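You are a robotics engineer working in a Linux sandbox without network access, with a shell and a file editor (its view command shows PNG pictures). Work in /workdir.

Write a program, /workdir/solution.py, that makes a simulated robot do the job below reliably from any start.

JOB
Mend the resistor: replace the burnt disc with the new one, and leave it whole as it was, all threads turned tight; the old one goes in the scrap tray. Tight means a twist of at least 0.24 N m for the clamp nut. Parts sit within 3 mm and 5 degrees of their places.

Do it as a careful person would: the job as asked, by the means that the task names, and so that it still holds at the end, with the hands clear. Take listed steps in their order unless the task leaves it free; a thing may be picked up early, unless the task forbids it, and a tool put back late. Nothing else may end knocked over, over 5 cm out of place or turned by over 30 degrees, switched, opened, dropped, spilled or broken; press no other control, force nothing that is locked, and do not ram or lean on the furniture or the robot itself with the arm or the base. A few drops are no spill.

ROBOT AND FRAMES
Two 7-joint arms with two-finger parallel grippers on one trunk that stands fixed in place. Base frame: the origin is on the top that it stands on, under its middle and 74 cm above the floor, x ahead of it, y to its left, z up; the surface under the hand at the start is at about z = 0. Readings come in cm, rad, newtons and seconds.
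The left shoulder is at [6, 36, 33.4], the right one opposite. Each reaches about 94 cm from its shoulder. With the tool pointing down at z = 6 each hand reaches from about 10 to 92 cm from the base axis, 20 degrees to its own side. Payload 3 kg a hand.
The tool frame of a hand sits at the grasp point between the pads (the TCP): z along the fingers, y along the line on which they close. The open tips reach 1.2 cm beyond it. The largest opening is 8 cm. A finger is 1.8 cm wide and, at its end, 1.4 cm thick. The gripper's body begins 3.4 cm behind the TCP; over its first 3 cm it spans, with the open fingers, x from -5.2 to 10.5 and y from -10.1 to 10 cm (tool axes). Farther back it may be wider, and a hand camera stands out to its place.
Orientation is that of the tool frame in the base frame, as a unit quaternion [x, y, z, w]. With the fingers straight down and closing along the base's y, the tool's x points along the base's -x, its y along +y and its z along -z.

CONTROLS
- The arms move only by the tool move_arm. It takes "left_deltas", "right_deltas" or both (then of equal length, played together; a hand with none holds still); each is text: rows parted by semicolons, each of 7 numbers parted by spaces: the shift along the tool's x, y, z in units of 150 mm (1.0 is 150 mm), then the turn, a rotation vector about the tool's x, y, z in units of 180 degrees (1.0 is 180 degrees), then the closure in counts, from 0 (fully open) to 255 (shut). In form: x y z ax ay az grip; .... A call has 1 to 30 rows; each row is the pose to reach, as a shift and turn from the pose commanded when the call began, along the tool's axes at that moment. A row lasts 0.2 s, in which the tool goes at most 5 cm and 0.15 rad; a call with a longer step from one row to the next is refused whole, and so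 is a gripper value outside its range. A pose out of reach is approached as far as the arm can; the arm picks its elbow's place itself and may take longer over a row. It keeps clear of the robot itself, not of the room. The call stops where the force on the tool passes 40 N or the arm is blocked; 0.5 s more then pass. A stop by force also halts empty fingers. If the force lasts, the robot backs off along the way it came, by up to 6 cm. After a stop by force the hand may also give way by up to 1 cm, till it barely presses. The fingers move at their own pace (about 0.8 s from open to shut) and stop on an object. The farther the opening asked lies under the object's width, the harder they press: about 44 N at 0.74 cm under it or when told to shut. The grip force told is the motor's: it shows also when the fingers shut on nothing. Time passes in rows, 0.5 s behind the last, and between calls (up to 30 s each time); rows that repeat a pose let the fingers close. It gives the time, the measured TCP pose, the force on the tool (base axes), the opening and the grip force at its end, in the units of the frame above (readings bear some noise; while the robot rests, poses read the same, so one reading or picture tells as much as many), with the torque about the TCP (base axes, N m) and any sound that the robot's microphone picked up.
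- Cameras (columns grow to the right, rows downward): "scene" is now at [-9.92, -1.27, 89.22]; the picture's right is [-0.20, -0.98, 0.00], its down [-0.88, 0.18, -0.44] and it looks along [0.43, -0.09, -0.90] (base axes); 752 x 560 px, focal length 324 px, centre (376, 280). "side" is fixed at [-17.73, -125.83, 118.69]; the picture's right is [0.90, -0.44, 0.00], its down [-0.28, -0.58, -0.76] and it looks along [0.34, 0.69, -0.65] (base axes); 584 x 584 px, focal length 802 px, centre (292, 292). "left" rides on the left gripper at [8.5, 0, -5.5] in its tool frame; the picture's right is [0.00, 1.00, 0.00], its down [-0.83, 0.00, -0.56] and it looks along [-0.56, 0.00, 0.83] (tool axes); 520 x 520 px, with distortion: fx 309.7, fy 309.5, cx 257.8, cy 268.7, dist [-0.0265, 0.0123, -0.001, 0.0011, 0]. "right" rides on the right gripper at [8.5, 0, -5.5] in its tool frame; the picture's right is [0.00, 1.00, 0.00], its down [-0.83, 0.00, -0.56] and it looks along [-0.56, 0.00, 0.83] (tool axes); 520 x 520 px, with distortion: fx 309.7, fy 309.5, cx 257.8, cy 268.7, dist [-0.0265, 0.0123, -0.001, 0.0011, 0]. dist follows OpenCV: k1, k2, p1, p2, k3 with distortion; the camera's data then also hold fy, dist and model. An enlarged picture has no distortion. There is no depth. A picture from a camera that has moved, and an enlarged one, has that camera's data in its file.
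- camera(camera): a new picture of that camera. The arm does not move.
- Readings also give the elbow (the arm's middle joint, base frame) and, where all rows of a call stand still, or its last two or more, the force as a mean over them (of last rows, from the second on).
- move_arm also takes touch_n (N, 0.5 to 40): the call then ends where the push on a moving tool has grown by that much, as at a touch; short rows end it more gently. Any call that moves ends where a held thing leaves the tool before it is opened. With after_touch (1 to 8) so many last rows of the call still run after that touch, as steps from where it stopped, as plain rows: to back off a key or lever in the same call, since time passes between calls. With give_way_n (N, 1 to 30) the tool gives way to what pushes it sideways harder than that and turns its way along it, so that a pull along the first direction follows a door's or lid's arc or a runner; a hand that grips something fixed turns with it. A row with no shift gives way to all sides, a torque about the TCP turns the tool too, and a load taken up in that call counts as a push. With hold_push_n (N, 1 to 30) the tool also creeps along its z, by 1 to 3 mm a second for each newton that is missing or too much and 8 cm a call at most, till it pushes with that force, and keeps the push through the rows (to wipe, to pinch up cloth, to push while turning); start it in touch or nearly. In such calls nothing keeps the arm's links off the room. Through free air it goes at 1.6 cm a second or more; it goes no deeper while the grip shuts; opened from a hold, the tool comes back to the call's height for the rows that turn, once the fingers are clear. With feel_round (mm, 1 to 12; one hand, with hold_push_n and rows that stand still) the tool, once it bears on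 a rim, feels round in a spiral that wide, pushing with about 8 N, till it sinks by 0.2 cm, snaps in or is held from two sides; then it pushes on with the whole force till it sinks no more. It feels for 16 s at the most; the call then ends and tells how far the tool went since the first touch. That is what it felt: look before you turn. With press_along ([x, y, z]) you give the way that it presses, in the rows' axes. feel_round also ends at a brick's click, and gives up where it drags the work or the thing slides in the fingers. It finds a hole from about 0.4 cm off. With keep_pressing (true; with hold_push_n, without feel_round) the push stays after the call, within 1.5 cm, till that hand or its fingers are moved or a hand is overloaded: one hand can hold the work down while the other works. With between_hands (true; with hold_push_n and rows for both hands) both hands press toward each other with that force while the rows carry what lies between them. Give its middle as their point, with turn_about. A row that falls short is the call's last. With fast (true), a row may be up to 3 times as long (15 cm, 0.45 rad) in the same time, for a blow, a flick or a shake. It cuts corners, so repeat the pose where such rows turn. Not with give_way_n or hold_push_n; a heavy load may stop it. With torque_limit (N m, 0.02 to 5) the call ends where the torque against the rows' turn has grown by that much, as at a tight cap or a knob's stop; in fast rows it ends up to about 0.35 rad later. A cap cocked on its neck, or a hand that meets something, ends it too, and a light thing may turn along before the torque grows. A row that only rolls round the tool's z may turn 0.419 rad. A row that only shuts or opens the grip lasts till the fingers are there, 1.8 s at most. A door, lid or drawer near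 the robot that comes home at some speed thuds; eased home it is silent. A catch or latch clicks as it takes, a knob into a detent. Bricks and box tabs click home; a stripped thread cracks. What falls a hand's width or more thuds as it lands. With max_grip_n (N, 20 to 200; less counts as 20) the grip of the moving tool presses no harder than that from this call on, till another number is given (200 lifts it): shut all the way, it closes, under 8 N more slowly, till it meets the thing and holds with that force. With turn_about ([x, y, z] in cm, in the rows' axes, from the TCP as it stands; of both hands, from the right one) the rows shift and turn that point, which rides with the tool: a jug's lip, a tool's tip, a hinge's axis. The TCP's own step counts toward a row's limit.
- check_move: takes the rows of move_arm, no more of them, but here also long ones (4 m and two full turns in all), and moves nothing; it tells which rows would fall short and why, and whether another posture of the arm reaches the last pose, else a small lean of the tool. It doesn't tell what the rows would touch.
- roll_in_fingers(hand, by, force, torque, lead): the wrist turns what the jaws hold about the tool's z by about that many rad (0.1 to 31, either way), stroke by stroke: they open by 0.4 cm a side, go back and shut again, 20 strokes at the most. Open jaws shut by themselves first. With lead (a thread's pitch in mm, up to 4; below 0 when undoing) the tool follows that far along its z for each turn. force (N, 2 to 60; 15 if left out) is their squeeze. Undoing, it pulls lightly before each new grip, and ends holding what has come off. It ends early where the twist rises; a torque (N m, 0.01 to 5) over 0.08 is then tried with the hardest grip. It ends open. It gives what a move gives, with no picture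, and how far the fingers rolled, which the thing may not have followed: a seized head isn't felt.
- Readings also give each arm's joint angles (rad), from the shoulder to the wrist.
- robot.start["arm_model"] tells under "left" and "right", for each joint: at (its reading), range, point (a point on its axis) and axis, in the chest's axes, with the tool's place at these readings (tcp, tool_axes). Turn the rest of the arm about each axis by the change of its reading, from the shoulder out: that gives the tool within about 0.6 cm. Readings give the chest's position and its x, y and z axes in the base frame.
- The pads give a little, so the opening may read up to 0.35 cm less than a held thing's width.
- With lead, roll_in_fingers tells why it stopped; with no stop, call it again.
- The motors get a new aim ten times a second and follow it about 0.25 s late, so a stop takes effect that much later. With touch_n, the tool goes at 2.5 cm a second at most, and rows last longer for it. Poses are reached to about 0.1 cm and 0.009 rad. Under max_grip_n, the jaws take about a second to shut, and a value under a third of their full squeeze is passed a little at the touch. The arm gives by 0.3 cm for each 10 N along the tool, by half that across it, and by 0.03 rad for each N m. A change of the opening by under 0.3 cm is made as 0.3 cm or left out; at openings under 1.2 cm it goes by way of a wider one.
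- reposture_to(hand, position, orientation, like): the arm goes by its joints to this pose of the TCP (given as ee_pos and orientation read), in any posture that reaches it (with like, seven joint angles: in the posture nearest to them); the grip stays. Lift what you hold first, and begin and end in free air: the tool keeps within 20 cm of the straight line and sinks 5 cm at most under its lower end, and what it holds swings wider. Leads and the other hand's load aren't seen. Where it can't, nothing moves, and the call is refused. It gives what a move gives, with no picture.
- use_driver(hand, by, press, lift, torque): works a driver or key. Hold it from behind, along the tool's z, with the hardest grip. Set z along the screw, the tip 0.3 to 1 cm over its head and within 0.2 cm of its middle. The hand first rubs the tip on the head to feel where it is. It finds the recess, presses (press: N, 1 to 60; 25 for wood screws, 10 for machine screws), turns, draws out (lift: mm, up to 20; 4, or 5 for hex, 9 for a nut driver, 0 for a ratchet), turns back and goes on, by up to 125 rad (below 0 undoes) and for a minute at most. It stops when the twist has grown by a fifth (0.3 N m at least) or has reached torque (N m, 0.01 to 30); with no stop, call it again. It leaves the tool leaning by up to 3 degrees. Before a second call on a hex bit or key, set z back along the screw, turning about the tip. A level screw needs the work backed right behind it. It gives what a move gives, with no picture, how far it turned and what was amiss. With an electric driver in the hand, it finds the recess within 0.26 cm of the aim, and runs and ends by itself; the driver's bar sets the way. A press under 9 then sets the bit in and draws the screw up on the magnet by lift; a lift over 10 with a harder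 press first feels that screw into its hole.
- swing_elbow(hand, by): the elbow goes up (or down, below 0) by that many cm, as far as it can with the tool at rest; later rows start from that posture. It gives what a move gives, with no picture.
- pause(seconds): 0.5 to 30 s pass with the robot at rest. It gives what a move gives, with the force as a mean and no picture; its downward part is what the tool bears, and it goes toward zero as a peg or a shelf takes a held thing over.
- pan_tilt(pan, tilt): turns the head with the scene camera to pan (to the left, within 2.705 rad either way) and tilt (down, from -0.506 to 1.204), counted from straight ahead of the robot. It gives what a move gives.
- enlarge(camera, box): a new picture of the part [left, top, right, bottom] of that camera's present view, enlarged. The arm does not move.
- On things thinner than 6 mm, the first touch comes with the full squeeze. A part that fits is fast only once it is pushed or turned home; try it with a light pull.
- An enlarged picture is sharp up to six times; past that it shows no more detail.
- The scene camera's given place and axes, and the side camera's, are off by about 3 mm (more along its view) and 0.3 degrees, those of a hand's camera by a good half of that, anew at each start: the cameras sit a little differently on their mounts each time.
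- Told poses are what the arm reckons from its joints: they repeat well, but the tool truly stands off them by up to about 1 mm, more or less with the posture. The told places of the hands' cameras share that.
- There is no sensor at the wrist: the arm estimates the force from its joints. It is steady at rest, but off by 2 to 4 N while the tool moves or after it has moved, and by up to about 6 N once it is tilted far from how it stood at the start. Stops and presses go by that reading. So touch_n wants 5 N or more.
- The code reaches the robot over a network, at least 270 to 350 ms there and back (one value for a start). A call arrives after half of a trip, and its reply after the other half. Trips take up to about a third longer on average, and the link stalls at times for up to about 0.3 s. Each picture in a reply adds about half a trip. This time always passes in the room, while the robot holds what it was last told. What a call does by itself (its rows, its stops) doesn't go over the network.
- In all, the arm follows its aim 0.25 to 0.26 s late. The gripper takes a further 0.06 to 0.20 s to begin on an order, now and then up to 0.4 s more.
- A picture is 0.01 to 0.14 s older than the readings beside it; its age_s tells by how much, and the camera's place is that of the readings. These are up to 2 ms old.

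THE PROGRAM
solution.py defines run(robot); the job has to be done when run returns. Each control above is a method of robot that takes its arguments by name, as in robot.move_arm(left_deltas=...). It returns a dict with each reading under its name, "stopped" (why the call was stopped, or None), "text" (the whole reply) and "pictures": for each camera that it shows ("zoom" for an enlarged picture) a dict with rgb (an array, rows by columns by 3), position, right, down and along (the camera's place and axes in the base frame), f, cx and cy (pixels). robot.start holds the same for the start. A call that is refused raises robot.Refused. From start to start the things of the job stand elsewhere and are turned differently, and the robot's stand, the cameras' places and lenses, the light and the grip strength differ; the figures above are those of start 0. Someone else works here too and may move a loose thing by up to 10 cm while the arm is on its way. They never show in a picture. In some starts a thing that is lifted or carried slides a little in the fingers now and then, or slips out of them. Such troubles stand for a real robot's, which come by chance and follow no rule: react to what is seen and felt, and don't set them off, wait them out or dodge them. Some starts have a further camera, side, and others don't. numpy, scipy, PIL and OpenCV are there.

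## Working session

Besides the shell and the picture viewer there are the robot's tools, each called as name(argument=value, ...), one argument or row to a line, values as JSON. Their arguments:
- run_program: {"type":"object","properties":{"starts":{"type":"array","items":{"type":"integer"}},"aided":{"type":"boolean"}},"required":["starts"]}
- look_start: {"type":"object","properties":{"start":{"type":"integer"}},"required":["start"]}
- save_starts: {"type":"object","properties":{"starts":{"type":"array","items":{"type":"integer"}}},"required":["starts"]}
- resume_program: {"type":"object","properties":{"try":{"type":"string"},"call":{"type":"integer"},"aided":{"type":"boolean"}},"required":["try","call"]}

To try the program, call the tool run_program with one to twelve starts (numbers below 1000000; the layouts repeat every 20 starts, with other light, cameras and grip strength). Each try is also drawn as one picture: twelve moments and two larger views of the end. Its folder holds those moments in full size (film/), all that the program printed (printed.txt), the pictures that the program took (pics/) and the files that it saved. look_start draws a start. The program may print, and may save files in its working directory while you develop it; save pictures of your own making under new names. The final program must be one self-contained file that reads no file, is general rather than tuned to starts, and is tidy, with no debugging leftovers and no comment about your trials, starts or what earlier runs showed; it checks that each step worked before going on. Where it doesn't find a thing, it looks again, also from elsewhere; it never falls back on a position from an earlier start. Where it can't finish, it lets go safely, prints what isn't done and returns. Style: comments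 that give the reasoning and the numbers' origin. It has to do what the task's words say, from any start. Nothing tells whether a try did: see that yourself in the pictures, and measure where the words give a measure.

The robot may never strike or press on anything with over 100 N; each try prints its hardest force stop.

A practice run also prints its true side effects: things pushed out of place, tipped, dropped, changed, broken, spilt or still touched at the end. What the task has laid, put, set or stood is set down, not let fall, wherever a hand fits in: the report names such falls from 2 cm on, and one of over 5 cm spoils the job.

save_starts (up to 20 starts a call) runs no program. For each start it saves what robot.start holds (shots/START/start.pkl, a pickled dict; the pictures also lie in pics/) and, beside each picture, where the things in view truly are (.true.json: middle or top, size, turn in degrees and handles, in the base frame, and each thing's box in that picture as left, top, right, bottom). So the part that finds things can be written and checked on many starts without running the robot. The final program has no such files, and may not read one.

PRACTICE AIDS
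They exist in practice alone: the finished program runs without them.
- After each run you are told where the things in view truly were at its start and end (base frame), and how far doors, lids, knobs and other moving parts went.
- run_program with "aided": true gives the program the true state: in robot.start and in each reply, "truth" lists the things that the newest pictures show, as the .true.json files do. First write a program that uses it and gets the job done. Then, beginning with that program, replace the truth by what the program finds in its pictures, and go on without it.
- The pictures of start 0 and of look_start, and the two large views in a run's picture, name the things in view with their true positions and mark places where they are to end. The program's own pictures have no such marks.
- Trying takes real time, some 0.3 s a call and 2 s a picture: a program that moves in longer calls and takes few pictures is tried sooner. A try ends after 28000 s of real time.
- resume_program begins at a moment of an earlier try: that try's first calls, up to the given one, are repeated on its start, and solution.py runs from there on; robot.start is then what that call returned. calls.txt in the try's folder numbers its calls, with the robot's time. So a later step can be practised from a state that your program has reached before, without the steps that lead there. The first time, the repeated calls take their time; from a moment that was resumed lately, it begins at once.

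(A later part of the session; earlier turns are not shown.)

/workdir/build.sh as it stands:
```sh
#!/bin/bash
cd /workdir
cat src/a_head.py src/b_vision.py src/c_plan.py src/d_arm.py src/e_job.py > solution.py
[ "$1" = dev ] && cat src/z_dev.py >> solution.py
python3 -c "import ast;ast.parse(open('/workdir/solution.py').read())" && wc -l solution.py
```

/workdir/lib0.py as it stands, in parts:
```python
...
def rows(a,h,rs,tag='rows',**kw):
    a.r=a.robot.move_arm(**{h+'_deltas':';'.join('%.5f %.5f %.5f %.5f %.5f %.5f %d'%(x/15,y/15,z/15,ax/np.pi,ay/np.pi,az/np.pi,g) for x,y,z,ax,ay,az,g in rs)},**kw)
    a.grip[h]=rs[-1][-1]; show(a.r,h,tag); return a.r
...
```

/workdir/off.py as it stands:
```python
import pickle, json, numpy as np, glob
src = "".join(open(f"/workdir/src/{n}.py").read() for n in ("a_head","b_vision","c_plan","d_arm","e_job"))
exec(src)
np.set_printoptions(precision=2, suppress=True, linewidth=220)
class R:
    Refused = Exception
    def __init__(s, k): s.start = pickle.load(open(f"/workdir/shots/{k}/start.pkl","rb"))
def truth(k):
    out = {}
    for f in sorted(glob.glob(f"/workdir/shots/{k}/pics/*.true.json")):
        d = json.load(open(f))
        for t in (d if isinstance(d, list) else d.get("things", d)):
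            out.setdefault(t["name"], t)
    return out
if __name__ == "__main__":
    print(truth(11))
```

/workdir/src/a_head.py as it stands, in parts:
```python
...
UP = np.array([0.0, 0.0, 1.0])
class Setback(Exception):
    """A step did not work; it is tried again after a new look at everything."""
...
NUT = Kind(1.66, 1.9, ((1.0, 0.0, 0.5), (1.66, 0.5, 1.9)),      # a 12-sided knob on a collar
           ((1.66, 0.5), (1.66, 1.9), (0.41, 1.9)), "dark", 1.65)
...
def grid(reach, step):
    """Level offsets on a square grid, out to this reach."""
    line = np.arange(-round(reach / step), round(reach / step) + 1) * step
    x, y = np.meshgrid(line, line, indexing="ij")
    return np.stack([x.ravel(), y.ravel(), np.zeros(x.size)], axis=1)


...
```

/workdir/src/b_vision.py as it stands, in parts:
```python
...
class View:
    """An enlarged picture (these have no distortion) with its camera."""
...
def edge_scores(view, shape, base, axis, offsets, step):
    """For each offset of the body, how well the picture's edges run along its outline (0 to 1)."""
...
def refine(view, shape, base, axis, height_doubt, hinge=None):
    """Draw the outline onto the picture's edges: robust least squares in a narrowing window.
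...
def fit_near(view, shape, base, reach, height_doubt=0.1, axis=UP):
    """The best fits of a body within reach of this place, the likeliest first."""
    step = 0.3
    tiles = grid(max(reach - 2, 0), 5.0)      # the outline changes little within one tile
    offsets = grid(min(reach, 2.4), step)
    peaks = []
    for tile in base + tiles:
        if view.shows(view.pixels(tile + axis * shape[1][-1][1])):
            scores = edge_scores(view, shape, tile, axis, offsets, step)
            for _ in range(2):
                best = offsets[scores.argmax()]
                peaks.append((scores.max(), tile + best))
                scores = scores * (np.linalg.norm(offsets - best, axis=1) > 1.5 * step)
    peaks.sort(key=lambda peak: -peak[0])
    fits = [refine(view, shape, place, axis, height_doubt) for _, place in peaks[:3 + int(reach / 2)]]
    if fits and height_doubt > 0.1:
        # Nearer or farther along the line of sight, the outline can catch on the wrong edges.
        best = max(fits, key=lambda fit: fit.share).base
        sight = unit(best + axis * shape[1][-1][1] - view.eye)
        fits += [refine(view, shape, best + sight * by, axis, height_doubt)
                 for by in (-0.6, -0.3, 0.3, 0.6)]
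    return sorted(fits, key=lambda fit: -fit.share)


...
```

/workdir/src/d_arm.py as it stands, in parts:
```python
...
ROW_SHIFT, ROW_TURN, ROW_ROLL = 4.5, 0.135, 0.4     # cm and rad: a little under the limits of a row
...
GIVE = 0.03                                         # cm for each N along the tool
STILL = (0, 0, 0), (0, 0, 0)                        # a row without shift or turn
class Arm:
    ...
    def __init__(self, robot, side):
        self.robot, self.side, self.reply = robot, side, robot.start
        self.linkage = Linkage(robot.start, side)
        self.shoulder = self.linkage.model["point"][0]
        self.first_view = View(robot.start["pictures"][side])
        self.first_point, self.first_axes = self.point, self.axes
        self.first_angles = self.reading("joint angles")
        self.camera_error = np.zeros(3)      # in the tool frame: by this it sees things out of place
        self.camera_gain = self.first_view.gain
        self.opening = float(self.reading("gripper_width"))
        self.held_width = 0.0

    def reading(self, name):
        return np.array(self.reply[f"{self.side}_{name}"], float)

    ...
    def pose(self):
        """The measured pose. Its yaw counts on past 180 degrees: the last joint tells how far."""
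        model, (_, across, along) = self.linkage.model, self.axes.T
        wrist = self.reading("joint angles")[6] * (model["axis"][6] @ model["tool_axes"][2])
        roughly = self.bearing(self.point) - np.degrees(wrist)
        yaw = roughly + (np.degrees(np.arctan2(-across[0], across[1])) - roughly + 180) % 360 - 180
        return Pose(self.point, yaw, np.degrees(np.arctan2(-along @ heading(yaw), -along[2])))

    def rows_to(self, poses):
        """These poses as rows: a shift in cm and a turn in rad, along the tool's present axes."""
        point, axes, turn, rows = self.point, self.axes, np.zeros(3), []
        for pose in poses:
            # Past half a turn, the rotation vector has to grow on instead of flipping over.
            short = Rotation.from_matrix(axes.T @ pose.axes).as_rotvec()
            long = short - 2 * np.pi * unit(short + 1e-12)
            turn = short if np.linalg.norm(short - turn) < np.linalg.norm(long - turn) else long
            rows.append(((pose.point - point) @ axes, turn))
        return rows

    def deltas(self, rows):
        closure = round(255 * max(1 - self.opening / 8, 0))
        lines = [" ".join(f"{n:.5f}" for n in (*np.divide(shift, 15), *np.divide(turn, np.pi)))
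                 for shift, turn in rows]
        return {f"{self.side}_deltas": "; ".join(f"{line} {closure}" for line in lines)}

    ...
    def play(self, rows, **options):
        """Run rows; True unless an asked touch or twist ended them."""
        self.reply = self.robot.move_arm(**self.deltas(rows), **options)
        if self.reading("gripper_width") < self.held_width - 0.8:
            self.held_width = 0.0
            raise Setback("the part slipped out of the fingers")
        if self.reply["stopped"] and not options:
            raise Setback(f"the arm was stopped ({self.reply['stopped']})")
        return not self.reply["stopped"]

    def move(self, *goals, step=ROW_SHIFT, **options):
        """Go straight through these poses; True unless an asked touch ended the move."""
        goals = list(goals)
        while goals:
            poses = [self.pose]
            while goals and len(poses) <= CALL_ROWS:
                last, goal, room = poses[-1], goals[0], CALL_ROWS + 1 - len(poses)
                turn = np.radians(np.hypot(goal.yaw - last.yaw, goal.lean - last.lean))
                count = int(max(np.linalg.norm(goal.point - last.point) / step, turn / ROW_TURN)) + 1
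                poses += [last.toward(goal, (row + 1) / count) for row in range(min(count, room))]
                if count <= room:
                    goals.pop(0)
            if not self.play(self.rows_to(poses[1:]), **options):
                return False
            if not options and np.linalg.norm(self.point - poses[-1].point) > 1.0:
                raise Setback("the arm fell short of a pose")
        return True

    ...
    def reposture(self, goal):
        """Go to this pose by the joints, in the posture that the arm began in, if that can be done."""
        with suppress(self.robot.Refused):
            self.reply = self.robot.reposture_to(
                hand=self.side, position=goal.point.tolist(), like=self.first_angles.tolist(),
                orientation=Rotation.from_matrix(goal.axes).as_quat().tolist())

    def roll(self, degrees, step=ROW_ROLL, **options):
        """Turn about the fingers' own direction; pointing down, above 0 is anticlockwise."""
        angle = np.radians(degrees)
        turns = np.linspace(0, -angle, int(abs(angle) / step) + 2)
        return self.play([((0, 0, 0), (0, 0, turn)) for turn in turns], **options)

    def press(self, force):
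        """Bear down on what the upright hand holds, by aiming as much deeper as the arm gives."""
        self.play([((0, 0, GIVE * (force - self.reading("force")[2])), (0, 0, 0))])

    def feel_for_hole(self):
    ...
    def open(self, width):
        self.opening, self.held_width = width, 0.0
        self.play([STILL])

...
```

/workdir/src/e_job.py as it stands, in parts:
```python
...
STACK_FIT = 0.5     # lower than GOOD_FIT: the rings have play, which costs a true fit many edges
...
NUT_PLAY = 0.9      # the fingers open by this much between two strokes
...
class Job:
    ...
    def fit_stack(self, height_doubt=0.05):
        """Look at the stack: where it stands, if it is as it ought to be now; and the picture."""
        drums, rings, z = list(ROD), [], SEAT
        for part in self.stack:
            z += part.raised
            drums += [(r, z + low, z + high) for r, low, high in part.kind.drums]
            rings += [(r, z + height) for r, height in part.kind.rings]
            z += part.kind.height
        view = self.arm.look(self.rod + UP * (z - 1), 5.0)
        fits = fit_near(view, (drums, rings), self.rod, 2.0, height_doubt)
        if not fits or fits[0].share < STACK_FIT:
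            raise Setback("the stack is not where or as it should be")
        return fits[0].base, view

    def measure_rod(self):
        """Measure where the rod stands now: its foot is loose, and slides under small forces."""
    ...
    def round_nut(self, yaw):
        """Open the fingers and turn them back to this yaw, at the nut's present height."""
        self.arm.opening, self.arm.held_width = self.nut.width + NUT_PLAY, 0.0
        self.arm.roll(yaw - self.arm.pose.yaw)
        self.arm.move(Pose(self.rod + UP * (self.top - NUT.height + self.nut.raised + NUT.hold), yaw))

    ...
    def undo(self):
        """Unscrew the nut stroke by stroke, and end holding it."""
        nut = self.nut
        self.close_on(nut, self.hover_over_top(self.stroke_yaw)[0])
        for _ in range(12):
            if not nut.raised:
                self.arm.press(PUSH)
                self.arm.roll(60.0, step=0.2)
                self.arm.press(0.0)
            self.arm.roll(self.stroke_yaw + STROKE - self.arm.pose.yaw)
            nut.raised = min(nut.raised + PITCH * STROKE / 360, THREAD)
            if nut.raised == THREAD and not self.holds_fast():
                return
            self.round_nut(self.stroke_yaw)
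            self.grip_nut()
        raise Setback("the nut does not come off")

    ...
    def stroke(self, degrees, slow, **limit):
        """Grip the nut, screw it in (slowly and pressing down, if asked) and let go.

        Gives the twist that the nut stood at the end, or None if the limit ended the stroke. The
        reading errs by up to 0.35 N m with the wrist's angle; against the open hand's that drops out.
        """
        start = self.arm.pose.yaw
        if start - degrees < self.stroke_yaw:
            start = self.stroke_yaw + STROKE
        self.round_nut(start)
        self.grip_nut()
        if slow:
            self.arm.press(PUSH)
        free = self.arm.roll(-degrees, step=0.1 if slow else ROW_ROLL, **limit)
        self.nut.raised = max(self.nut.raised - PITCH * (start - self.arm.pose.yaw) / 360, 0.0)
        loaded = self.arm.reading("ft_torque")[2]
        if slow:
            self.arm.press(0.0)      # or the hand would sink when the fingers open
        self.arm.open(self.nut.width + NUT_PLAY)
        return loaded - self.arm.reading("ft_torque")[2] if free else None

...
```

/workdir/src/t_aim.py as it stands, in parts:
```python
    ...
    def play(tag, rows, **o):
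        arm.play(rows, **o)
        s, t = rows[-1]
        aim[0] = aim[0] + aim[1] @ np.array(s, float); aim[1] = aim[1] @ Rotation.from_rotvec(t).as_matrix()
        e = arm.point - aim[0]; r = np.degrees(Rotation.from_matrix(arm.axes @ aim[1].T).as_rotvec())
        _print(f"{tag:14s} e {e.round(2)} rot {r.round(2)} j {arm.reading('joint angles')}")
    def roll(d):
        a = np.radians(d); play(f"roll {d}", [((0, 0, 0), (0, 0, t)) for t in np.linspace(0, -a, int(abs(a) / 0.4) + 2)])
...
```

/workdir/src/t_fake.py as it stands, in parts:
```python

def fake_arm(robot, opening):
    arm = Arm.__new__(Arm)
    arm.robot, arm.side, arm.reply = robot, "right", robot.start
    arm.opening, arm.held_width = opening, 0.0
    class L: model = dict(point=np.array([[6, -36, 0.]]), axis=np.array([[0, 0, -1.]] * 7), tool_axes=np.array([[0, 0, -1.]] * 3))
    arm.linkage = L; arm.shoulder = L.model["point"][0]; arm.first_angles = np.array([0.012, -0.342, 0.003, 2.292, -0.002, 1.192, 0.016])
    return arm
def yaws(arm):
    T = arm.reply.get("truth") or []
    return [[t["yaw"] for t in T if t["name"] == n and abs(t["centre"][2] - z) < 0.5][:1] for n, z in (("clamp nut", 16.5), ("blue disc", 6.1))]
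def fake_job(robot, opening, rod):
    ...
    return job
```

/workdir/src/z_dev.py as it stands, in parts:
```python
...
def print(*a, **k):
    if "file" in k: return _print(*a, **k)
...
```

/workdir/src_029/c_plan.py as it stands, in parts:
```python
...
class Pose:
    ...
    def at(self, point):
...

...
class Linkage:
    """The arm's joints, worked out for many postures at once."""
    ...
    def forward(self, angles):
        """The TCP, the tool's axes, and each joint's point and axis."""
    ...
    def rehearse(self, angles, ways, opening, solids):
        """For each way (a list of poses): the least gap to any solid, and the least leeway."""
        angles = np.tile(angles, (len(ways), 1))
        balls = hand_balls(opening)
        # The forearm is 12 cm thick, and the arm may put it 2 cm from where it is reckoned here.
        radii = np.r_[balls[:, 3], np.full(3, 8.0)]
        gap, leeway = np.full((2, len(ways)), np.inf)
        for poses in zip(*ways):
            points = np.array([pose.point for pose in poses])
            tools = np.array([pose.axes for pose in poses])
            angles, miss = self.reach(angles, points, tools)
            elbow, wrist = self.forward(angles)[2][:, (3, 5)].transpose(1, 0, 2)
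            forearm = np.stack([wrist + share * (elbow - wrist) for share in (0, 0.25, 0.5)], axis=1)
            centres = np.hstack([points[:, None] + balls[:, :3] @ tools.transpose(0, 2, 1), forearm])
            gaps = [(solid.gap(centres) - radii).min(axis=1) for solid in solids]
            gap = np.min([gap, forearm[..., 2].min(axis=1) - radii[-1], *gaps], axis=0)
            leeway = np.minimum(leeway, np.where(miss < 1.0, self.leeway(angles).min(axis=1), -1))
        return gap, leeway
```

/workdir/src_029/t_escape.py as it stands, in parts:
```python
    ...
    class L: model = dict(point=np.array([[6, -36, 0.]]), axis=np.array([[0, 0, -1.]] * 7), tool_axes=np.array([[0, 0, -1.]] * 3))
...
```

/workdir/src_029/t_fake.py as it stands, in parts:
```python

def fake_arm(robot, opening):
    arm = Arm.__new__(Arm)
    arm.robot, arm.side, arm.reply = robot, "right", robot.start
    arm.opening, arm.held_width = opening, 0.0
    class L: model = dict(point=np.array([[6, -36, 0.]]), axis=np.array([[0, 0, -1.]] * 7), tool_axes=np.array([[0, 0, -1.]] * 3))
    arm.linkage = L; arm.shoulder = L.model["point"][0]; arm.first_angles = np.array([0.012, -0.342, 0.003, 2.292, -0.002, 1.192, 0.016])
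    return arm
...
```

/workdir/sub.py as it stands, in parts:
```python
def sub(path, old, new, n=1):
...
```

View /workdir/tmp/a.png

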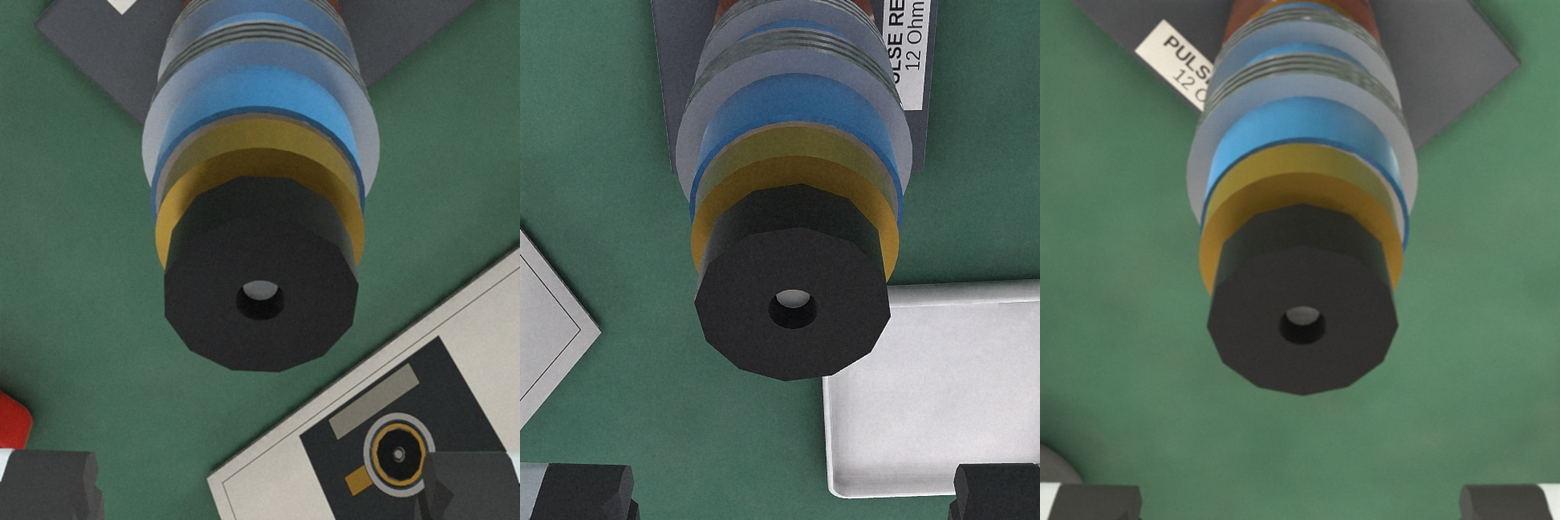

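```bash
cd /workdir; grep -n "camera error" runs/034_start44/log.txt; cat > t44.py <<'EOF'
from off import *
d=pickle.load(open('runs/034_start44/p285.pkl','rb')); v=View(d['pic'])
print(v.eye, v.gain)
for dz in (-0.3,0,0.3):
  for off in ([0,0],[0.15,0],[-0.15,0],[0,0.15],[0,-0.15]):
    f=refine(v,NUT.shape,np.array([31+off[0],-0.5+off[1],15.6+dz]),UP,0.3); print(dz,off,f.base,round(f.share,2))
sc=edge_scores(v,NUT.shape,np.array([31,-0.5,15.6]),UP,grid(0.9,0.3),0.3); print(sc.reshape(7,7))
r=R(0); L=Linkage(r.start,'right')
for j in ([0.13,0.61,0.98,2.39,-2.03,0.72,-1.],[0.2,0.79,0.87,2.17,-2.06,0.71,-1.13]):
    tcp,tool,joints,axes=L.forward(np.array([j])); print(tcp[0]); print(joints[0])
EOF
python3 t44.py; sed -n '/def best_of/,/cramped = /p' src/e_job.py
```

```text
32:   rod [30.965, -0.479, 0.0] camera error [0.354, -0.005, 0.062]
[24.69  5.36 27.87] [1.04 1.01 0.99]
-0.3 [0, 0] [30.77 -0.24 15.45] 0.91
-0.3 [0.15, 0] [30.77 -0.24 15.45] 0.9
-0.3 [-0.15, 0] [30.77 -0.24 15.45] 0.9
-0.3 [0, 0.15] [30.77 -0.24 15.45] 0.91
-0.3 [0, -0.15] [30.98 -0.6  15.27] 0.44
0 [0, 0] [30.86 -0.41 15.59] 0.45
0 [0.15, 0] [31.28 -0.65 15.59] 0.43
0 [-0.15, 0] [30.86 -0.42 15.58] 0.47
0 [0, 0.15] [30.7  -0.19 15.57] 0.94
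0 [0, -0.15] [31.01 -0.61 15.62] 0.45
0.3 [0, 0] [31.   -0.52 15.93] 0.48
0.3 [0.15, 0] [31.12 -0.53 15.91] 0.5
0.3 [-0.15, 0] [30.99 -0.51 15.94] 0.5
0.3 [0, 0.15] [31.05 -0.45 15.92] 0.39
0.3 [0, -0.15] [31.03 -0.57 15.91] 0.47
[[0.12 0.16 0.16 0.23 0.4  0.51 0.48]
 [0.14 0.16 0.2  0.36 0.52 0.66 0.53]
 [0.14 0.15 0.26 0.57 0.61 0.52 0.38]
 [0.15 0.21 0.31 0.52 0.6  0.37 0.26]
 [0.22 0.27 0.37 0.36 0.31 0.23 0.23]
 [0.26 0.26 0.31 0.31 0.24 0.23 0.22]
 [0.2  0.25 0.23 0.21 0.19 0.2  0.17]]
[28.06 11.38  8.57]
[[  6.   -36.01  33.4 ]
 [  6.   -36.01  33.4 ]
 [ 23.95 -33.67  59.3 ]
 [ 26.8  -26.39  56.67]
 [ 25.19   0.41  28.  ]
 [ 25.19   0.41  28.  ]
 [ 23.12   7.96  16.57]]
[33.82 15.68  5.91]
[[  6.   -36.01  33.4 ]
 [  6.   -36.01  33.4 ]
 [ 28.   -31.55  55.64]
 [ 30.42 -24.63  51.87]
 [ 30.74   3.79  24.76]
 [ 30.74   3.79  24.76]
 [ 28.93  12.24  13.92]]
    def best_of(self, poses, part, place, roomy=False):
        """The pose with most room for the hand and the joints; None if the hand can't get in and out."""
        ways, yaws = [self.visit(pose, place) for pose in poses], np.array([pose.yaw for pose in poses])
        gap, leeway = self.arm.linkage.rehearse(self.arm.reading("joint angles"), ways, part.width + PLAY,
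                                                self.solids(but=part, stack=place != "rod"))
        # Room beyond 1 cm and 0.5 rad is worth nothing more; then the shortest turn decides.
        merit = np.minimum(gap, 1) + np.sqrt(np.clip(leeway, 0, 0.5)) - (leeway < 0.01)
        merit -= np.abs(yaws - self.arm.pose.yaw) / 1000
        merit -= 0.4 * sum(np.abs(yaws - bad) < 20 for bad in part.bad_yaws)
        free = (gap > 0.8) & (leeway > 0.3) if roomy else gap > 0
        for best in np.argsort(-merit):
            if free[best] and self.arm.can_follow(ways[best]):
                return poses[best]
        return None

    def pose_at_rod(self, part, seat):
        if part is self.nut:
            return Pose(self.rod + UP * seat + part.hold(0.0), self.stroke_yaw + STROKE)
        pose = self.best_of(self.grips(part, self.rod + UP * seat, part.lean_at(seat)), part, "rod")
        if pose is None:
            raise Setback("the hand cannot get at the rod")
        return pose

    def free_spot(self, part):
        """A pose that sets the held part on bare mat near the resistor, with room all round."""
        spots = self.rod + grid(30.0, 3.0)
        room = np.min([solid.level_gap(spots) for solid in self.solids()], axis=0)
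        spots = spots[(room > part.kind.radius + 3.5) & (spots[:, 0] > NEAR_ROBOT)]
        # Best where the hand still gets at it after somebody has pushed it aside. For that it has
        # to be 17 cm from the other arm's column and 7 cm from the leaflet.
        own, other = (np.linalg.norm(spots - flat(arm.shoulder), axis=1)
                      for arm in (self.arm, self.idle_arm))
        lacks = [FOLDED - own, own + PUSHED - STRETCHED,
                 17 + PUSHED - other, 7 + PUSHED - self.leaflet[0].level_gap(spots)]
        cramped = np.maximum(lacks, 0).sum(axis=0)
```

```bash
cd /workdir; cat > t44.py <<'EOF'
from off import *
r=R(0); L=Linkage(r.start,'right')
for j in ([0.2,0.79,0.87,2.17,-2.06,0.71,-1.13],[0.049, -0.529, 0.073, 2.361, 0.038, 1.309, 0.101]):
    tcp,tool,joints,axes=L.forward(np.array([j])); print(axes[0,4:]); v=np.array([31,-5.6,17.1])-joints[0,5]; print(v@axes[0,4], v@axes[0,5], v@np.cross(axes[0,4],axes[0,5]))
print(L.model)
EOF
python3 t44.py; cat t_mc.py; grep -l "leant" runs/*/log.txt; grep -h "leant" runs/*/log.txt | cut -c1-400
```

```text
[[-0.15  0.61 -0.78]
 [-0.35 -0.77 -0.54]
 [ 0.49  0.34 -0.8 ]]
0.1347701042079368 11.255637972189497 -4.504086193033033
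[[ 0.96  0.1  -0.26]
 [-0.1   0.99 -0.  ]
 [-0.   -0.   -1.  ]]
9.487008639220539 26.32281483361625 -44.810212759900544
{'at': array([ 0.05, -0.53,  0.07,  2.36,  0.04,  1.31,  0.1 ]), 'range': array([[-2.86,  2.86],
       [-1.73,  1.73],
       [-2.86,  2.86],
       [ 0.1 ,  3.04],
       [-2.86,  2.86],
       [-0.58,  3.12],
       [-3.65,  2.08]]), 'point': array([[  6.  , -36.  ,   0.  ],
       [  6.  , -36.  ,   0.  ],
       [ -9.94, -36.77,  27.28],
       [ -2.88, -35.83,  31.43],
       [ 36.12, -31.56,  29.47],
       [ 36.12, -31.56,  29.47],
       [ 44.88, -30.67,  18.77]]), 'axis': array([[ 0.  ,  0.  ,  1.  ],
       [-0.05,  1.  ,  0.  ],
       [-0.5 , -0.02,  0.86],
       [-0.11,  0.99, -0.04],
       [ 0.96,  0.1 , -0.26],
       [-0.1 ,  0.99,  0.  ],
       [ 0.  ,  0.  , -1.  ]]), 'slides': array([0., 0., 0., 0., 0., 0., 0.]), 'tcp': array([ 44.88, -30.67,   8.77]), 'tool_axes': array([[-1.,  0., -0.],
       [ 0.,  1.,  0.],
       [ 0.,  0., -1.]])}
from off import *
import re, sys, time
rng=np.random.default_rng(0)
def ok_zone(p):
    return np.hypot(p[0]-6,p[1]-36)>17.5 and np.hypot(p[0]-6,p[1]+36)>16 and np.hypot(p[0],p[1])>7
tot=bad=0; why={}
for k in range(int(sys.argv[1]),20,2):
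    r=R(k); job=Job(r); T=truth(k)
    def place(n):
        t=T[n]; return np.array([*t["centre"][:2],0.]), t["yaw"]+90
    try:
        job.rod=np.array([*T["clamp nut"]["centre"][:2],0.]); job.foot=Solid(job.rod,0,FOOT)
        job.tray=Solid(job.rod+[2,-29,0],0,TRAY,hollow=True)
        nd=np.array([*T["new disc"]["centre"][:2],0.]); job.dish=Solid(nd,T["spares dish"]["yaw"]+90 if "spares dish" in T else 0,DISH,hollow=True)
        job.leaflet=leaflet_solids(*place("leaflet")); job.new_disc.base=nd+FLOOR*UP
    except KeyError as e: print(k,'missing',e); continue
    arm=job.arm
    def can_follow(poses):
        p=min(poses,key=lambda q:q.point[2]); balls=hand_balls(6.8); c=p.point+balls[:,:3]@p.axes.T
        return all((np.hypot(c[:,0]-x,c[:,1]-y)-balls[:,3]).min()>rr for x,y,rr in ((0,0,4),(6,36,11),(6,-36,9)))
    arm.can_follow=can_follow
    parked=job.stack[::-1][:4]; out=[]
    for part in parked:
        part.where="hand"; part.lean=LEAN if part.kind is FIN else 0.0
        pose=job.free_spot(part); part.where,part.base="mat",flat(pose.point)
    job.new_disc.where="rod"
    for part in parked[::-1]:
        home=part.base; n=b=0
        for _ in range(60):
            if n==12: break
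            p=home+rng.uniform(6,10)*heading(rng.uniform(0,360))
            if min(Solid(s.centre,s.yaw,s.size,s.radius).level_gap(p) for s in job.solids(but=part) if s.centre[2]<1)<part.kind.radius+0.5: continue
            n+=1; part.base=p
            good=ok_zone(p) and (job.best_of(job.grips(part,p,LEAN),part,"mat") or job.best_of(job.grips(part,p,0.0),part,"mat") or job.best_of(job.grips(part,p,LEAN/2),part,"mat"))
            if not good:
                b+=1; w="zone" if not ok_zone(p) else "far" if np.hypot(p[0]-6,p[1]+36)>76 else "solids"; why[w]=why.get(w,0)+1
        part.where="rod"; tot+=n; bad+=b; out.append("%s %d/%d"%(home[:2].round(0),b,n))
    print(k,job.rod[:2],nd[:2].round(0),*out,flush=True)
print(bad,tot,why)
runs/034_start40/log.txt
  #106 206.4 move_arm {'right_deltas': '3 rows'} p[34.34, 15.6, 6.0] F[-2.9, 2.2, -1.1] Tz -0.24 w5.33 j[ 0.2   0.79  0.87  2.17 -2.06  0.71 -1.13] stopped in row 3 (right hand): the arm was blocked; the commanded pose is now the measured one ['the right forearm leant on something, up to 49 N', 'stops so far: 1']
```

View /workdir/runs/034_start40/film.png

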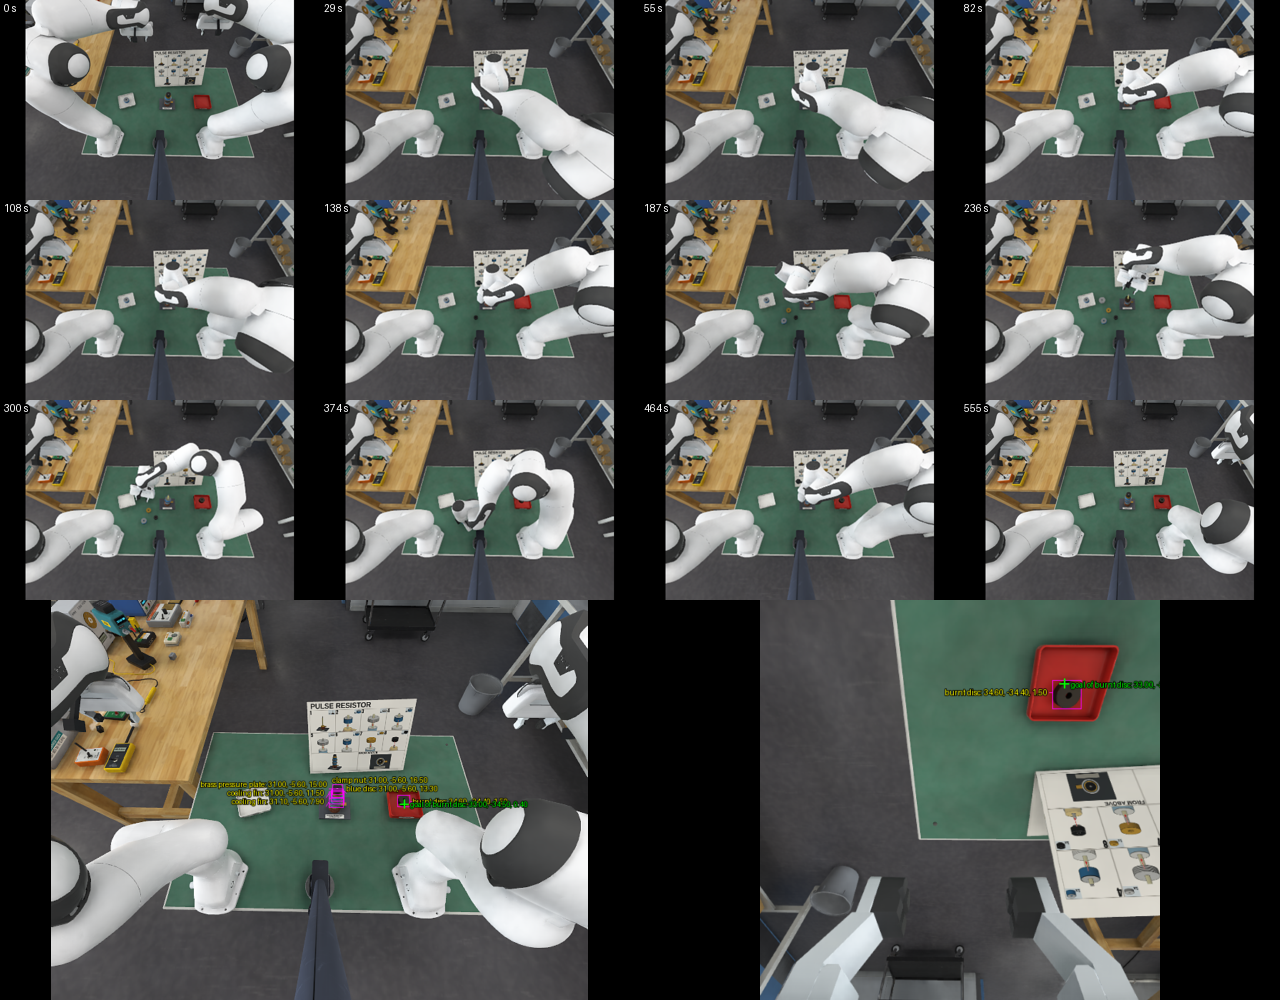

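```bash
cd /workdir; cp -r src src_034; cat sub.py; cat > ed.py <<'EOF'
from sub import *
sub(C, '''        # The forearm is 12 cm thick, and the arm may put it 2 cm from where it is reckoned here.
        radii = np.r_[balls[:, 3], np.full(3, 8.0)]
''', '''        # The forearm is 12 cm thick, and the arm may put it 2 cm from where it is reckoned here.
        # Toward the wrist it bulges to one side, where the sixth joint's housing stands out 13 cm.
        up, out = np.array([(0, 0), (0.25, 0), (0.5, 0), (0, 8), (0.25, 5)]).T[..., None]
        radii = np.r_[balls[:, 3], np.full(len(up), 8.0)]
''')
sub(C, '''            elbow, wrist = self.forward(angles)[2][:, (3, 5)].transpose(1, 0, 2)
            forearm = np.stack([wrist + share * (elbow - wrist) for share in (0, 0.25, 0.5)], axis=1)
''', '''            _, _, joints, axes = self.forward(angles)
            elbow, wrist = joints[:, 3:4], joints[:, 5:6]
            forearm = wrist + up * (elbow - wrist) + out * axes[:, 5:6]
''')
sub(V, '''    fits = [refine(view, shape, place, axis, height_doubt) for _, place in peaks[:3 + int(reach / 2)]]
    if fits and height_doubt > 0.1:''', '''    places = [base] + [place for _, place in peaks[:3 + int(reach / 2)]]
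    fits = [refine(view, shape, place, axis, height_doubt) for place in places]
    if height_doubt > 0.1:''')
sub(E, '''        fits = fit_near(view, (drums, rings), self.rod, 2.0, height_doubt)
        if not fits or fits[0].share < STACK_FIT:
            raise Setback("the stack is not where or as it should be")
        return fits[0].base, view
''', '''        fit = fit_near(view, (drums, rings), self.rod, 2.0, height_doubt)[0]
        if fit.share < STACK_FIT:
            raise Setback("the stack is not where or as it should be")
        return fit.base, view
''')
EOF
python3 ed.py; sed -i 's/^def ok_zone/import time as _t\ndef ok_zone/' t_mc.py; (timeout 560 python3 t_mc.py 0 > tmp/mc0.txt &  timeout 560 python3 t_mc.py 1 > tmp/mc1.txt; wait); cat tmp/mc0.txt tmp/mc1.txt
```

```text
def sub(path, old, new, n=1):
    s = open(path).read()
    assert s.count(old) == n, (path, old, s.count(old))
    open(path, "w").write(s.replace(old, new))
A, E, C, H, V = "src/d_arm.py", "src/e_job.py", "src/c_plan.py", "src/a_head.py", "src/b_vision.py"
0 [31.  -5.5] [34. 28.] [19. 16.] 3/12 [34. 12.] 0/12 [25. 10.] 0/12 [19.  4.] 0/12
2 [26.  -5.5] [19. 23.] [29. 10.] 0/12 [38. 24.] 0/12 [32. 18.] 0/12 [20. 10.] 0/12
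4 [31.  -0.5] [26. 25.] [ 19. -10.] 0/12 [ 40. -12.] 4/12 [22. 12.] 0/12 [19.  2.] 0/12
6 [31.   4.5] [42. 26.] [22. -8.] 0/12 [19. 14.] 0/12 [28. 20.] 0/12 [19.  4.] 0/12
8 [26.   4.5] [26. 23.] [ 41. -26.] 0/12 [35. 34.] 0/12 [38. 22.] 0/12 [35. -8.] 0/12
10 [31.  -0.5] [22. 29.] [ 37. -16.] 0/12 [34. 18.] 0/12 [22. 12.] 0/12 [19.  2.] 0/12
12 [31.  -5.5] [35. 18.] [19. -2.] 0/12 [46. 24.] 0/12 [22. 16.] 3/12 [22.  6.] 0/12
14 [31.  -0.5] [23. 26.] [ 19. -10.] 0/12 [ 40. -12.] 2/12 [22. 12.] 0/12 [19.  2.] 0/12
16 [31.  -5.5] [30. 22.] [ 37. -20.] 0/12 [40. 12.] 0/12 [22. 12.] 0/12 [19.  4.] 0/12
18 [31.  -0.5] [24. 30.] [ 19. -10.] 0/12 [31. 18.] 0/12 [22. 12.] 0/12 [19.  2.] 0/12
12 480 {'zone': 6, 'solids': 6}
1 [ 31.  -10.5] [21.  7.] [40.  2.] 5/12 [ 46. -40.] 2/12 [34.  8.] 0/12 [31. 20.] 0/12
3 [31.  -5.5] [22. 13.] [19. -2.] 0/12 [40. 24.] 0/12 [31. 24.] 0/12 [34. 12.] 0/12
5 [31.  -0.5] [28. 30.] [31. 14.] 0/12 [ 40. -12.] 0/12 [22. 12.] 0/12 [19.  2.] 0/12
7 [26.  -0.5] [23. 16.] [41. 14.] 0/12 [26. 30.] 7/12 [35. 20.] 0/12 [35. 30.] 0/12
9 [26.  -0.5] [26. 20.] [53. 30.] 1/12 [41. 18.] 5/12 [47. 24.] 5/12 [38. 26.] 0/12
11 [31.  -5.5] [20. 21.] [19. -2.] 0/12 [34. 22.] 0/12 [34. 12.] 0/12 [22.  6.] 0/12
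13 [26.   4.5] [35. 36.] [50. 28.] 2/12 [35. 22.] 0/12 [17. 16.] 2/12 [26. 22.] 1/12
15 [31.  -0.5] [41. 26.] [ 37. -16.] 0/12 [28. 18.] 0/12 [22. 12.] 0/12 [19.  2.] 0/12
17 [31.  -5.5] [27. 24.] [19. -2.] 0/12 [37. 12.] 0/12 [40. 24.] 0/12 [22.  6.] 0/12
19 [21.   4.5] [23. 32.] [ 27. -10.] 0/12 [ 45. -26.] 1/12 [36. -8.] 0/12 [33. 22.] 0/12
31 480 {'solids': 17, 'zone': 10, 'far': 4}
```

```bash
cd /workdir; sed 's#/workdir/src/#/workdir/src_034/#' off.py > off_old.py; sed 's/from off import/from off_old import/' t_mc.py > t_mc_old.py; (timeout 560 python3 t_mc_old.py 0 > tmp/mc0.txt &  timeout 560 python3 t_mc_old.py 1 > tmp/mc1.txt; wait); cat tmp/mc0.txt tmp/mc1.txt
```

```text
0 [31.  -5.5] [34. 28.] [19. 16.] 3/12 [34. 12.] 0/12 [25. 10.] 0/12 [19.  4.] 0/12
2 [26.  -5.5] [19. 23.] [29. 10.] 0/12 [38. 24.] 0/12 [32. 18.] 0/12 [20. 10.] 0/12
4 [31.  -0.5] [26. 25.] [ 19. -10.] 0/12 [ 40. -12.] 1/12 [22. 12.] 0/12 [19.  2.] 0/12
6 [31.   4.5] [42. 26.] [22. -8.] 0/12 [19. 14.] 0/12 [28. 20.] 0/12 [19.  4.] 0/12
8 [26.   4.5] [26. 23.] [38. 10.] 0/12 [38. 22.] 0/12 [38.  2.] 0/12 [35. -8.] 0/12
10 [31.  -0.5] [22. 29.] [ 34. -16.] 0/12 [34. 18.] 0/12 [22. 12.] 0/12 [19.  2.] 0/12
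12 [31.  -5.5] [35. 18.] [19. -2.] 0/12 [46. 24.] 0/12 [22. 16.] 1/12 [22.  6.] 0/12
14 [31.  -0.5] [23. 26.] [ 19. -10.] 0/12 [ 40. -12.] 1/12 [22. 12.] 0/12 [19.  2.] 0/12
16 [31.  -5.5] [30. 22.] [ 34. -20.] 0/12 [40. 12.] 0/12 [22. 12.] 0/12 [19.  4.] 0/12
18 [31.  -0.5] [24. 30.] [ 19. -10.] 0/12 [31. 18.] 0/12 [22. 12.] 0/12 [19.  2.] 0/12
6 480 {'zone': 4, 'solids': 2}
1 [ 31.  -10.5] [21.  7.] [40.  2.] 5/12 [ 46. -40.] 2/12 [34.  8.] 0/12 [31. 20.] 0/12
3 [31.  -5.5] [22. 13.] [19. -2.] 0/12 [40. 24.] 0/12 [31. 24.] 0/12 [34. 12.] 0/12
5 [31.  -0.5] [28. 30.] [31. 14.] 0/12 [ 40. -12.] 0/12 [22. 12.] 0/12 [19.  2.] 0/12
7 [26.  -0.5] [23. 16.] [41. 14.] 0/12 [26. 30.] 7/12 [35. 20.] 0/12 [35. 30.] 0/12
9 [26.  -0.5] [26. 20.] [53. 30.] 1/12 [41. 18.] 5/12 [47. 24.] 5/12 [38. 26.] 0/12
11 [31.  -5.5] [20. 21.] [19. -2.] 0/12 [34. 22.] 0/12 [34. 12.] 0/12 [22.  6.] 0/12
13 [26.   4.5] [35. 36.] [ 29. -10.] 0/12 [35. 22.] 0/12 [17. 16.] 2/12 [26. 22.] 4/12
15 [31.  -0.5] [41. 26.] [ 37. -16.] 0/12 [28. 18.] 0/12 [22. 12.] 0/12 [19.  2.] 0/12
17 [31.  -5.5] [27. 24.] [19. -2.] 0/12 [37. 12.] 0/12 [40. 24.] 0/12 [22.  6.] 0/12
19 [21.   4.5] [23. 32.] [ 24. -10.] 0/12 [36. -8.] 0/12 [33. 20.] 0/12 [33.  2.] 0/12
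31 480 {'solids': 16, 'zone': 13, 'far': 2}
```

```bash
cd /workdir; cat > ed.py <<'EOF'
from sub import *
sub(A, '''        self.first_angles = self.reading("joint angles")
''', '''        self.first_angles = self.reading("joint angles")
        self.aim = self.point                # where the TCP is told to be; rows count from there
''')
sub(A, "point, axes, turn, rows = self.point, self.axes, np.zeros(3), []", "point, axes, turn, rows = self.aim, self.axes, np.zeros(3), []")
sub(A, '''        self.reply = self.robot.move_arm(**self.deltas(rows), **options)
''', '''        self.reply = self.robot.move_arm(**self.deltas(rows), **options)
        self.aim = self.point
''')
sub(A, '''    def move(self, *goals, step=ROW_SHIFT, **options):
''', '''    def play_on_the_spot(self, rows, **options):
        """The same, but keeping count of the aim: a load holds the TCP up to 5 mm off it."""
        aim = self.aim + self.axes @ rows[-1][0]
        if free := self.play(rows, **options):
            self.aim = aim
        return free

    def move(self, *goals, step=ROW_SHIFT, **options):
''')
sub(A, "            poses = [self.pose]\n", "            poses = [self.pose.at(self.aim)]\n")
sub(A, '''                orientation=Rotation.from_matrix(goal.axes).as_quat().tolist())
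''', '''                orientation=Rotation.from_matrix(goal.axes).as_quat().tolist())
            self.aim = self.point
''')
sub(A, "        return self.play([((0, 0, 0), (0, 0, turn)) for turn in turns], **options)", "        return self.play_on_the_spot([((0, 0, 0), (0, 0, turn)) for turn in turns], **options)")
sub(A, '''        self.play([((0, 0, GIVE * (force - self.reading("force")[2])), (0, 0, 0))])
''', '''        self.play_on_the_spot([((0, 0, GIVE * (force - self.reading("force")[2])), (0, 0, 0))])

    def relax(self):
        """Stop pressing, by aiming at where the hand is."""
        self.move(self.pose)
''')
sub(A, '''        self.opening, self.held_width = width, 0.0
        self.play([STILL])''', '''        self.opening, self.held_width = width, 0.0
        self.play_on_the_spot([STILL])''')
sub(E, '''                self.arm.press(0.0)
''', '''                self.arm.relax()
''')
sub(E, '''            self.arm.press(0.0)      # or the hand would sink when the fingers open
''', '''            self.arm.relax()      # or the hand would sink when the fingers open
''')
sub(E, '''        """Open the fingers and turn them back to this yaw, at the nut's present height."""
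        self.arm.opening, self.arm.held_width = self.nut.width + NUT_PLAY, 0.0
        self.arm.roll(yaw - self.arm.pose.yaw)
''', '''        """Open the fingers, turn them back to this yaw, and centre them on the nut anew.

        Gripped 2 mm off the middle, the resistor would wobble in the stroke and its foot walk round.
        """
        self.arm.opening, self.arm.held_width = self.nut.width + NUT_PLAY, 0.0
        self.arm.roll(yaw - self.arm.pose.yaw)
        with suppress(Setback):      # without a good fit, the last one has to do
            self.measure_rod()
''')
sub("src/t_fake.py", "    arm.opening, arm.held_width = opening, 0.0\n", "    arm.opening, arm.held_width = opening, 0.0; arm.aim = arm.point\n")
EOF
python3 ed.py; ./build.sh dev
```

```text
1426 solution.py
```

run_program(
  starts=[49,33],
  aided=true,
)

```text
start 49: the program ran to its end; ended at 536 s after 307 calls; force stops 0; side effects: none; picture: runs/036_start49/film.png
truly, at the start (base frame, cm): blue disc middle [26.0, -0.5, 6.1], turned -90.0 degrees; cooling fin middle [26.0, -0.5, 7.9], turned -90.0 degrees; new disc middle [26.5, 19.7, 1.5], turned -20.0 degrees; cooling fin middle [26.0, -0.5, 11.5], turned -90.0 degrees; blue disc middle [26.0, -0.5, 13.3], turned -90.0 degrees; brass pressure plate middle [26.0, -0.5, 15.0], turned -90.0 degrees; clamp nut middle [26.0, -0.5, 16.5], turned -90.0 degrees; burnt disc middle [26.0, -0.5, 9.7], turned -90.0 degrees; pulse scrap top [28.0, -29.5, 0.4], turned -90.0 degrees; leaflet middle [49.9, -11.1, 13.3], turned -89.0 degrees; scrap tray middle [28.0, -29.5, 1.5], turned -90.0 degrees
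truly, at the end (base frame, cm): blue disc middle [26.0, -0.5, 6.1], turned -90.0 degrees; cooling fin middle [26.0, -0.5, 7.9], turned -90.0 degrees; new disc middle [26.0, -0.5, 9.7], turned -21.0 degrees; cooling fin middle [26.0, -0.5, 11.5], turned -91.0 degrees; blue disc middle [26.0, -0.5, 13.3], turned -88.0 degrees; brass pressure plate middle [25.9, -0.5, 15.0], turned -91.0 degrees; clamp nut middle [26.0, -0.5, 16.5], turned -132.0 degrees; burnt disc middle [28.1, -29.2, 1.5], turned 180.0 degrees; pulse scrap top [28.0, -29.5, 0.4], turned -90.0 degrees
#178 t=314 Setback: the part slipped out of the fingers.
#307 t=536 The resistor is mended, and the burnt disc is in the scrap tray.
#307 t=536 end

start 33: the program ran to its end; ended at 1061 s after 651 calls; force stops 0; side effects: none; picture: runs/036_start33/film.png
truly, at the start (base frame, cm): blue disc middle [26.0, 4.5, 6.1], turned -90.0 degrees; cooling fin middle [26.0, 4.5, 7.9], turned -90.0 degrees; new disc middle [34.8, 36.5, 1.5], turned -1.0 degrees; cooling fin middle [26.0, 4.5, 11.5], turned -90.0 degrees; blue disc middle [26.0, 4.5, 13.3], turned -90.0 degrees; brass pressure plate middle [26.0, 4.5, 15.0], turned -90.0 degrees; clamp nut middle [26.0, 4.5, 16.5], turned -90.0 degrees; burnt disc middle [26.0, 4.5, 9.7], turned -90.0 degrees; pulse scrap top [28.0, -24.5, 0.4], turned -90.0 degrees; leaflet middle [52.6, -1.1, 13.3], turned -97.0 degrees; spares dish middle [34.8, 36.5, 0.8], turned -91.0 degrees
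truly, at the end (base frame, cm): blue disc middle [26.0, 4.5, 6.1], turned -90.0 degrees; cooling fin middle [26.0, 4.5, 7.9], turned -90.0 degrees; new disc middle [26.1, 4.5, 9.7], turned -2.0 degrees; cooling fin middle [26.0, 4.4, 11.5], turned 75.0 degrees; blue disc middle [35.1, 16.5, 1.1], turned -72.0 degrees; brass pressure plate middle [17.1, 16.6, 0.6], turned -75.0 degrees; clamp nut middle [26.0, 22.4, 1.0], turned 150.0 degrees; burnt disc middle [28.1, -24.5, 1.5], turned 165.0 degrees; pulse scrap top [28.0, -24.5, 0.4], turned -90.0 degrees
#250 t=371 Setback: the fingers did not get round the top disc.
#259 t=389 Setback: the top disc is not where it was.
#319 t=490 Setback: the top disc does not get to the rod.
#382 t=600 Setback: the top disc does not get to the rod.
#445 t=708 Setback: the top disc does not get to the rod.
#508 t=820 Setback: the top disc does not get to the rod.
#571 t=928 Setback: the top disc does not get to the rod.
#634 t=1036 Setback: the top disc does not get to the rod.
#646 t=1060 Stopped: a step failed 8 times. Not done: the top disc is not on the rod; the pressure plate is not on the rod; the clamp nut is not on the rod; the nut is not known to be tight.
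#646 t=1060 end
```

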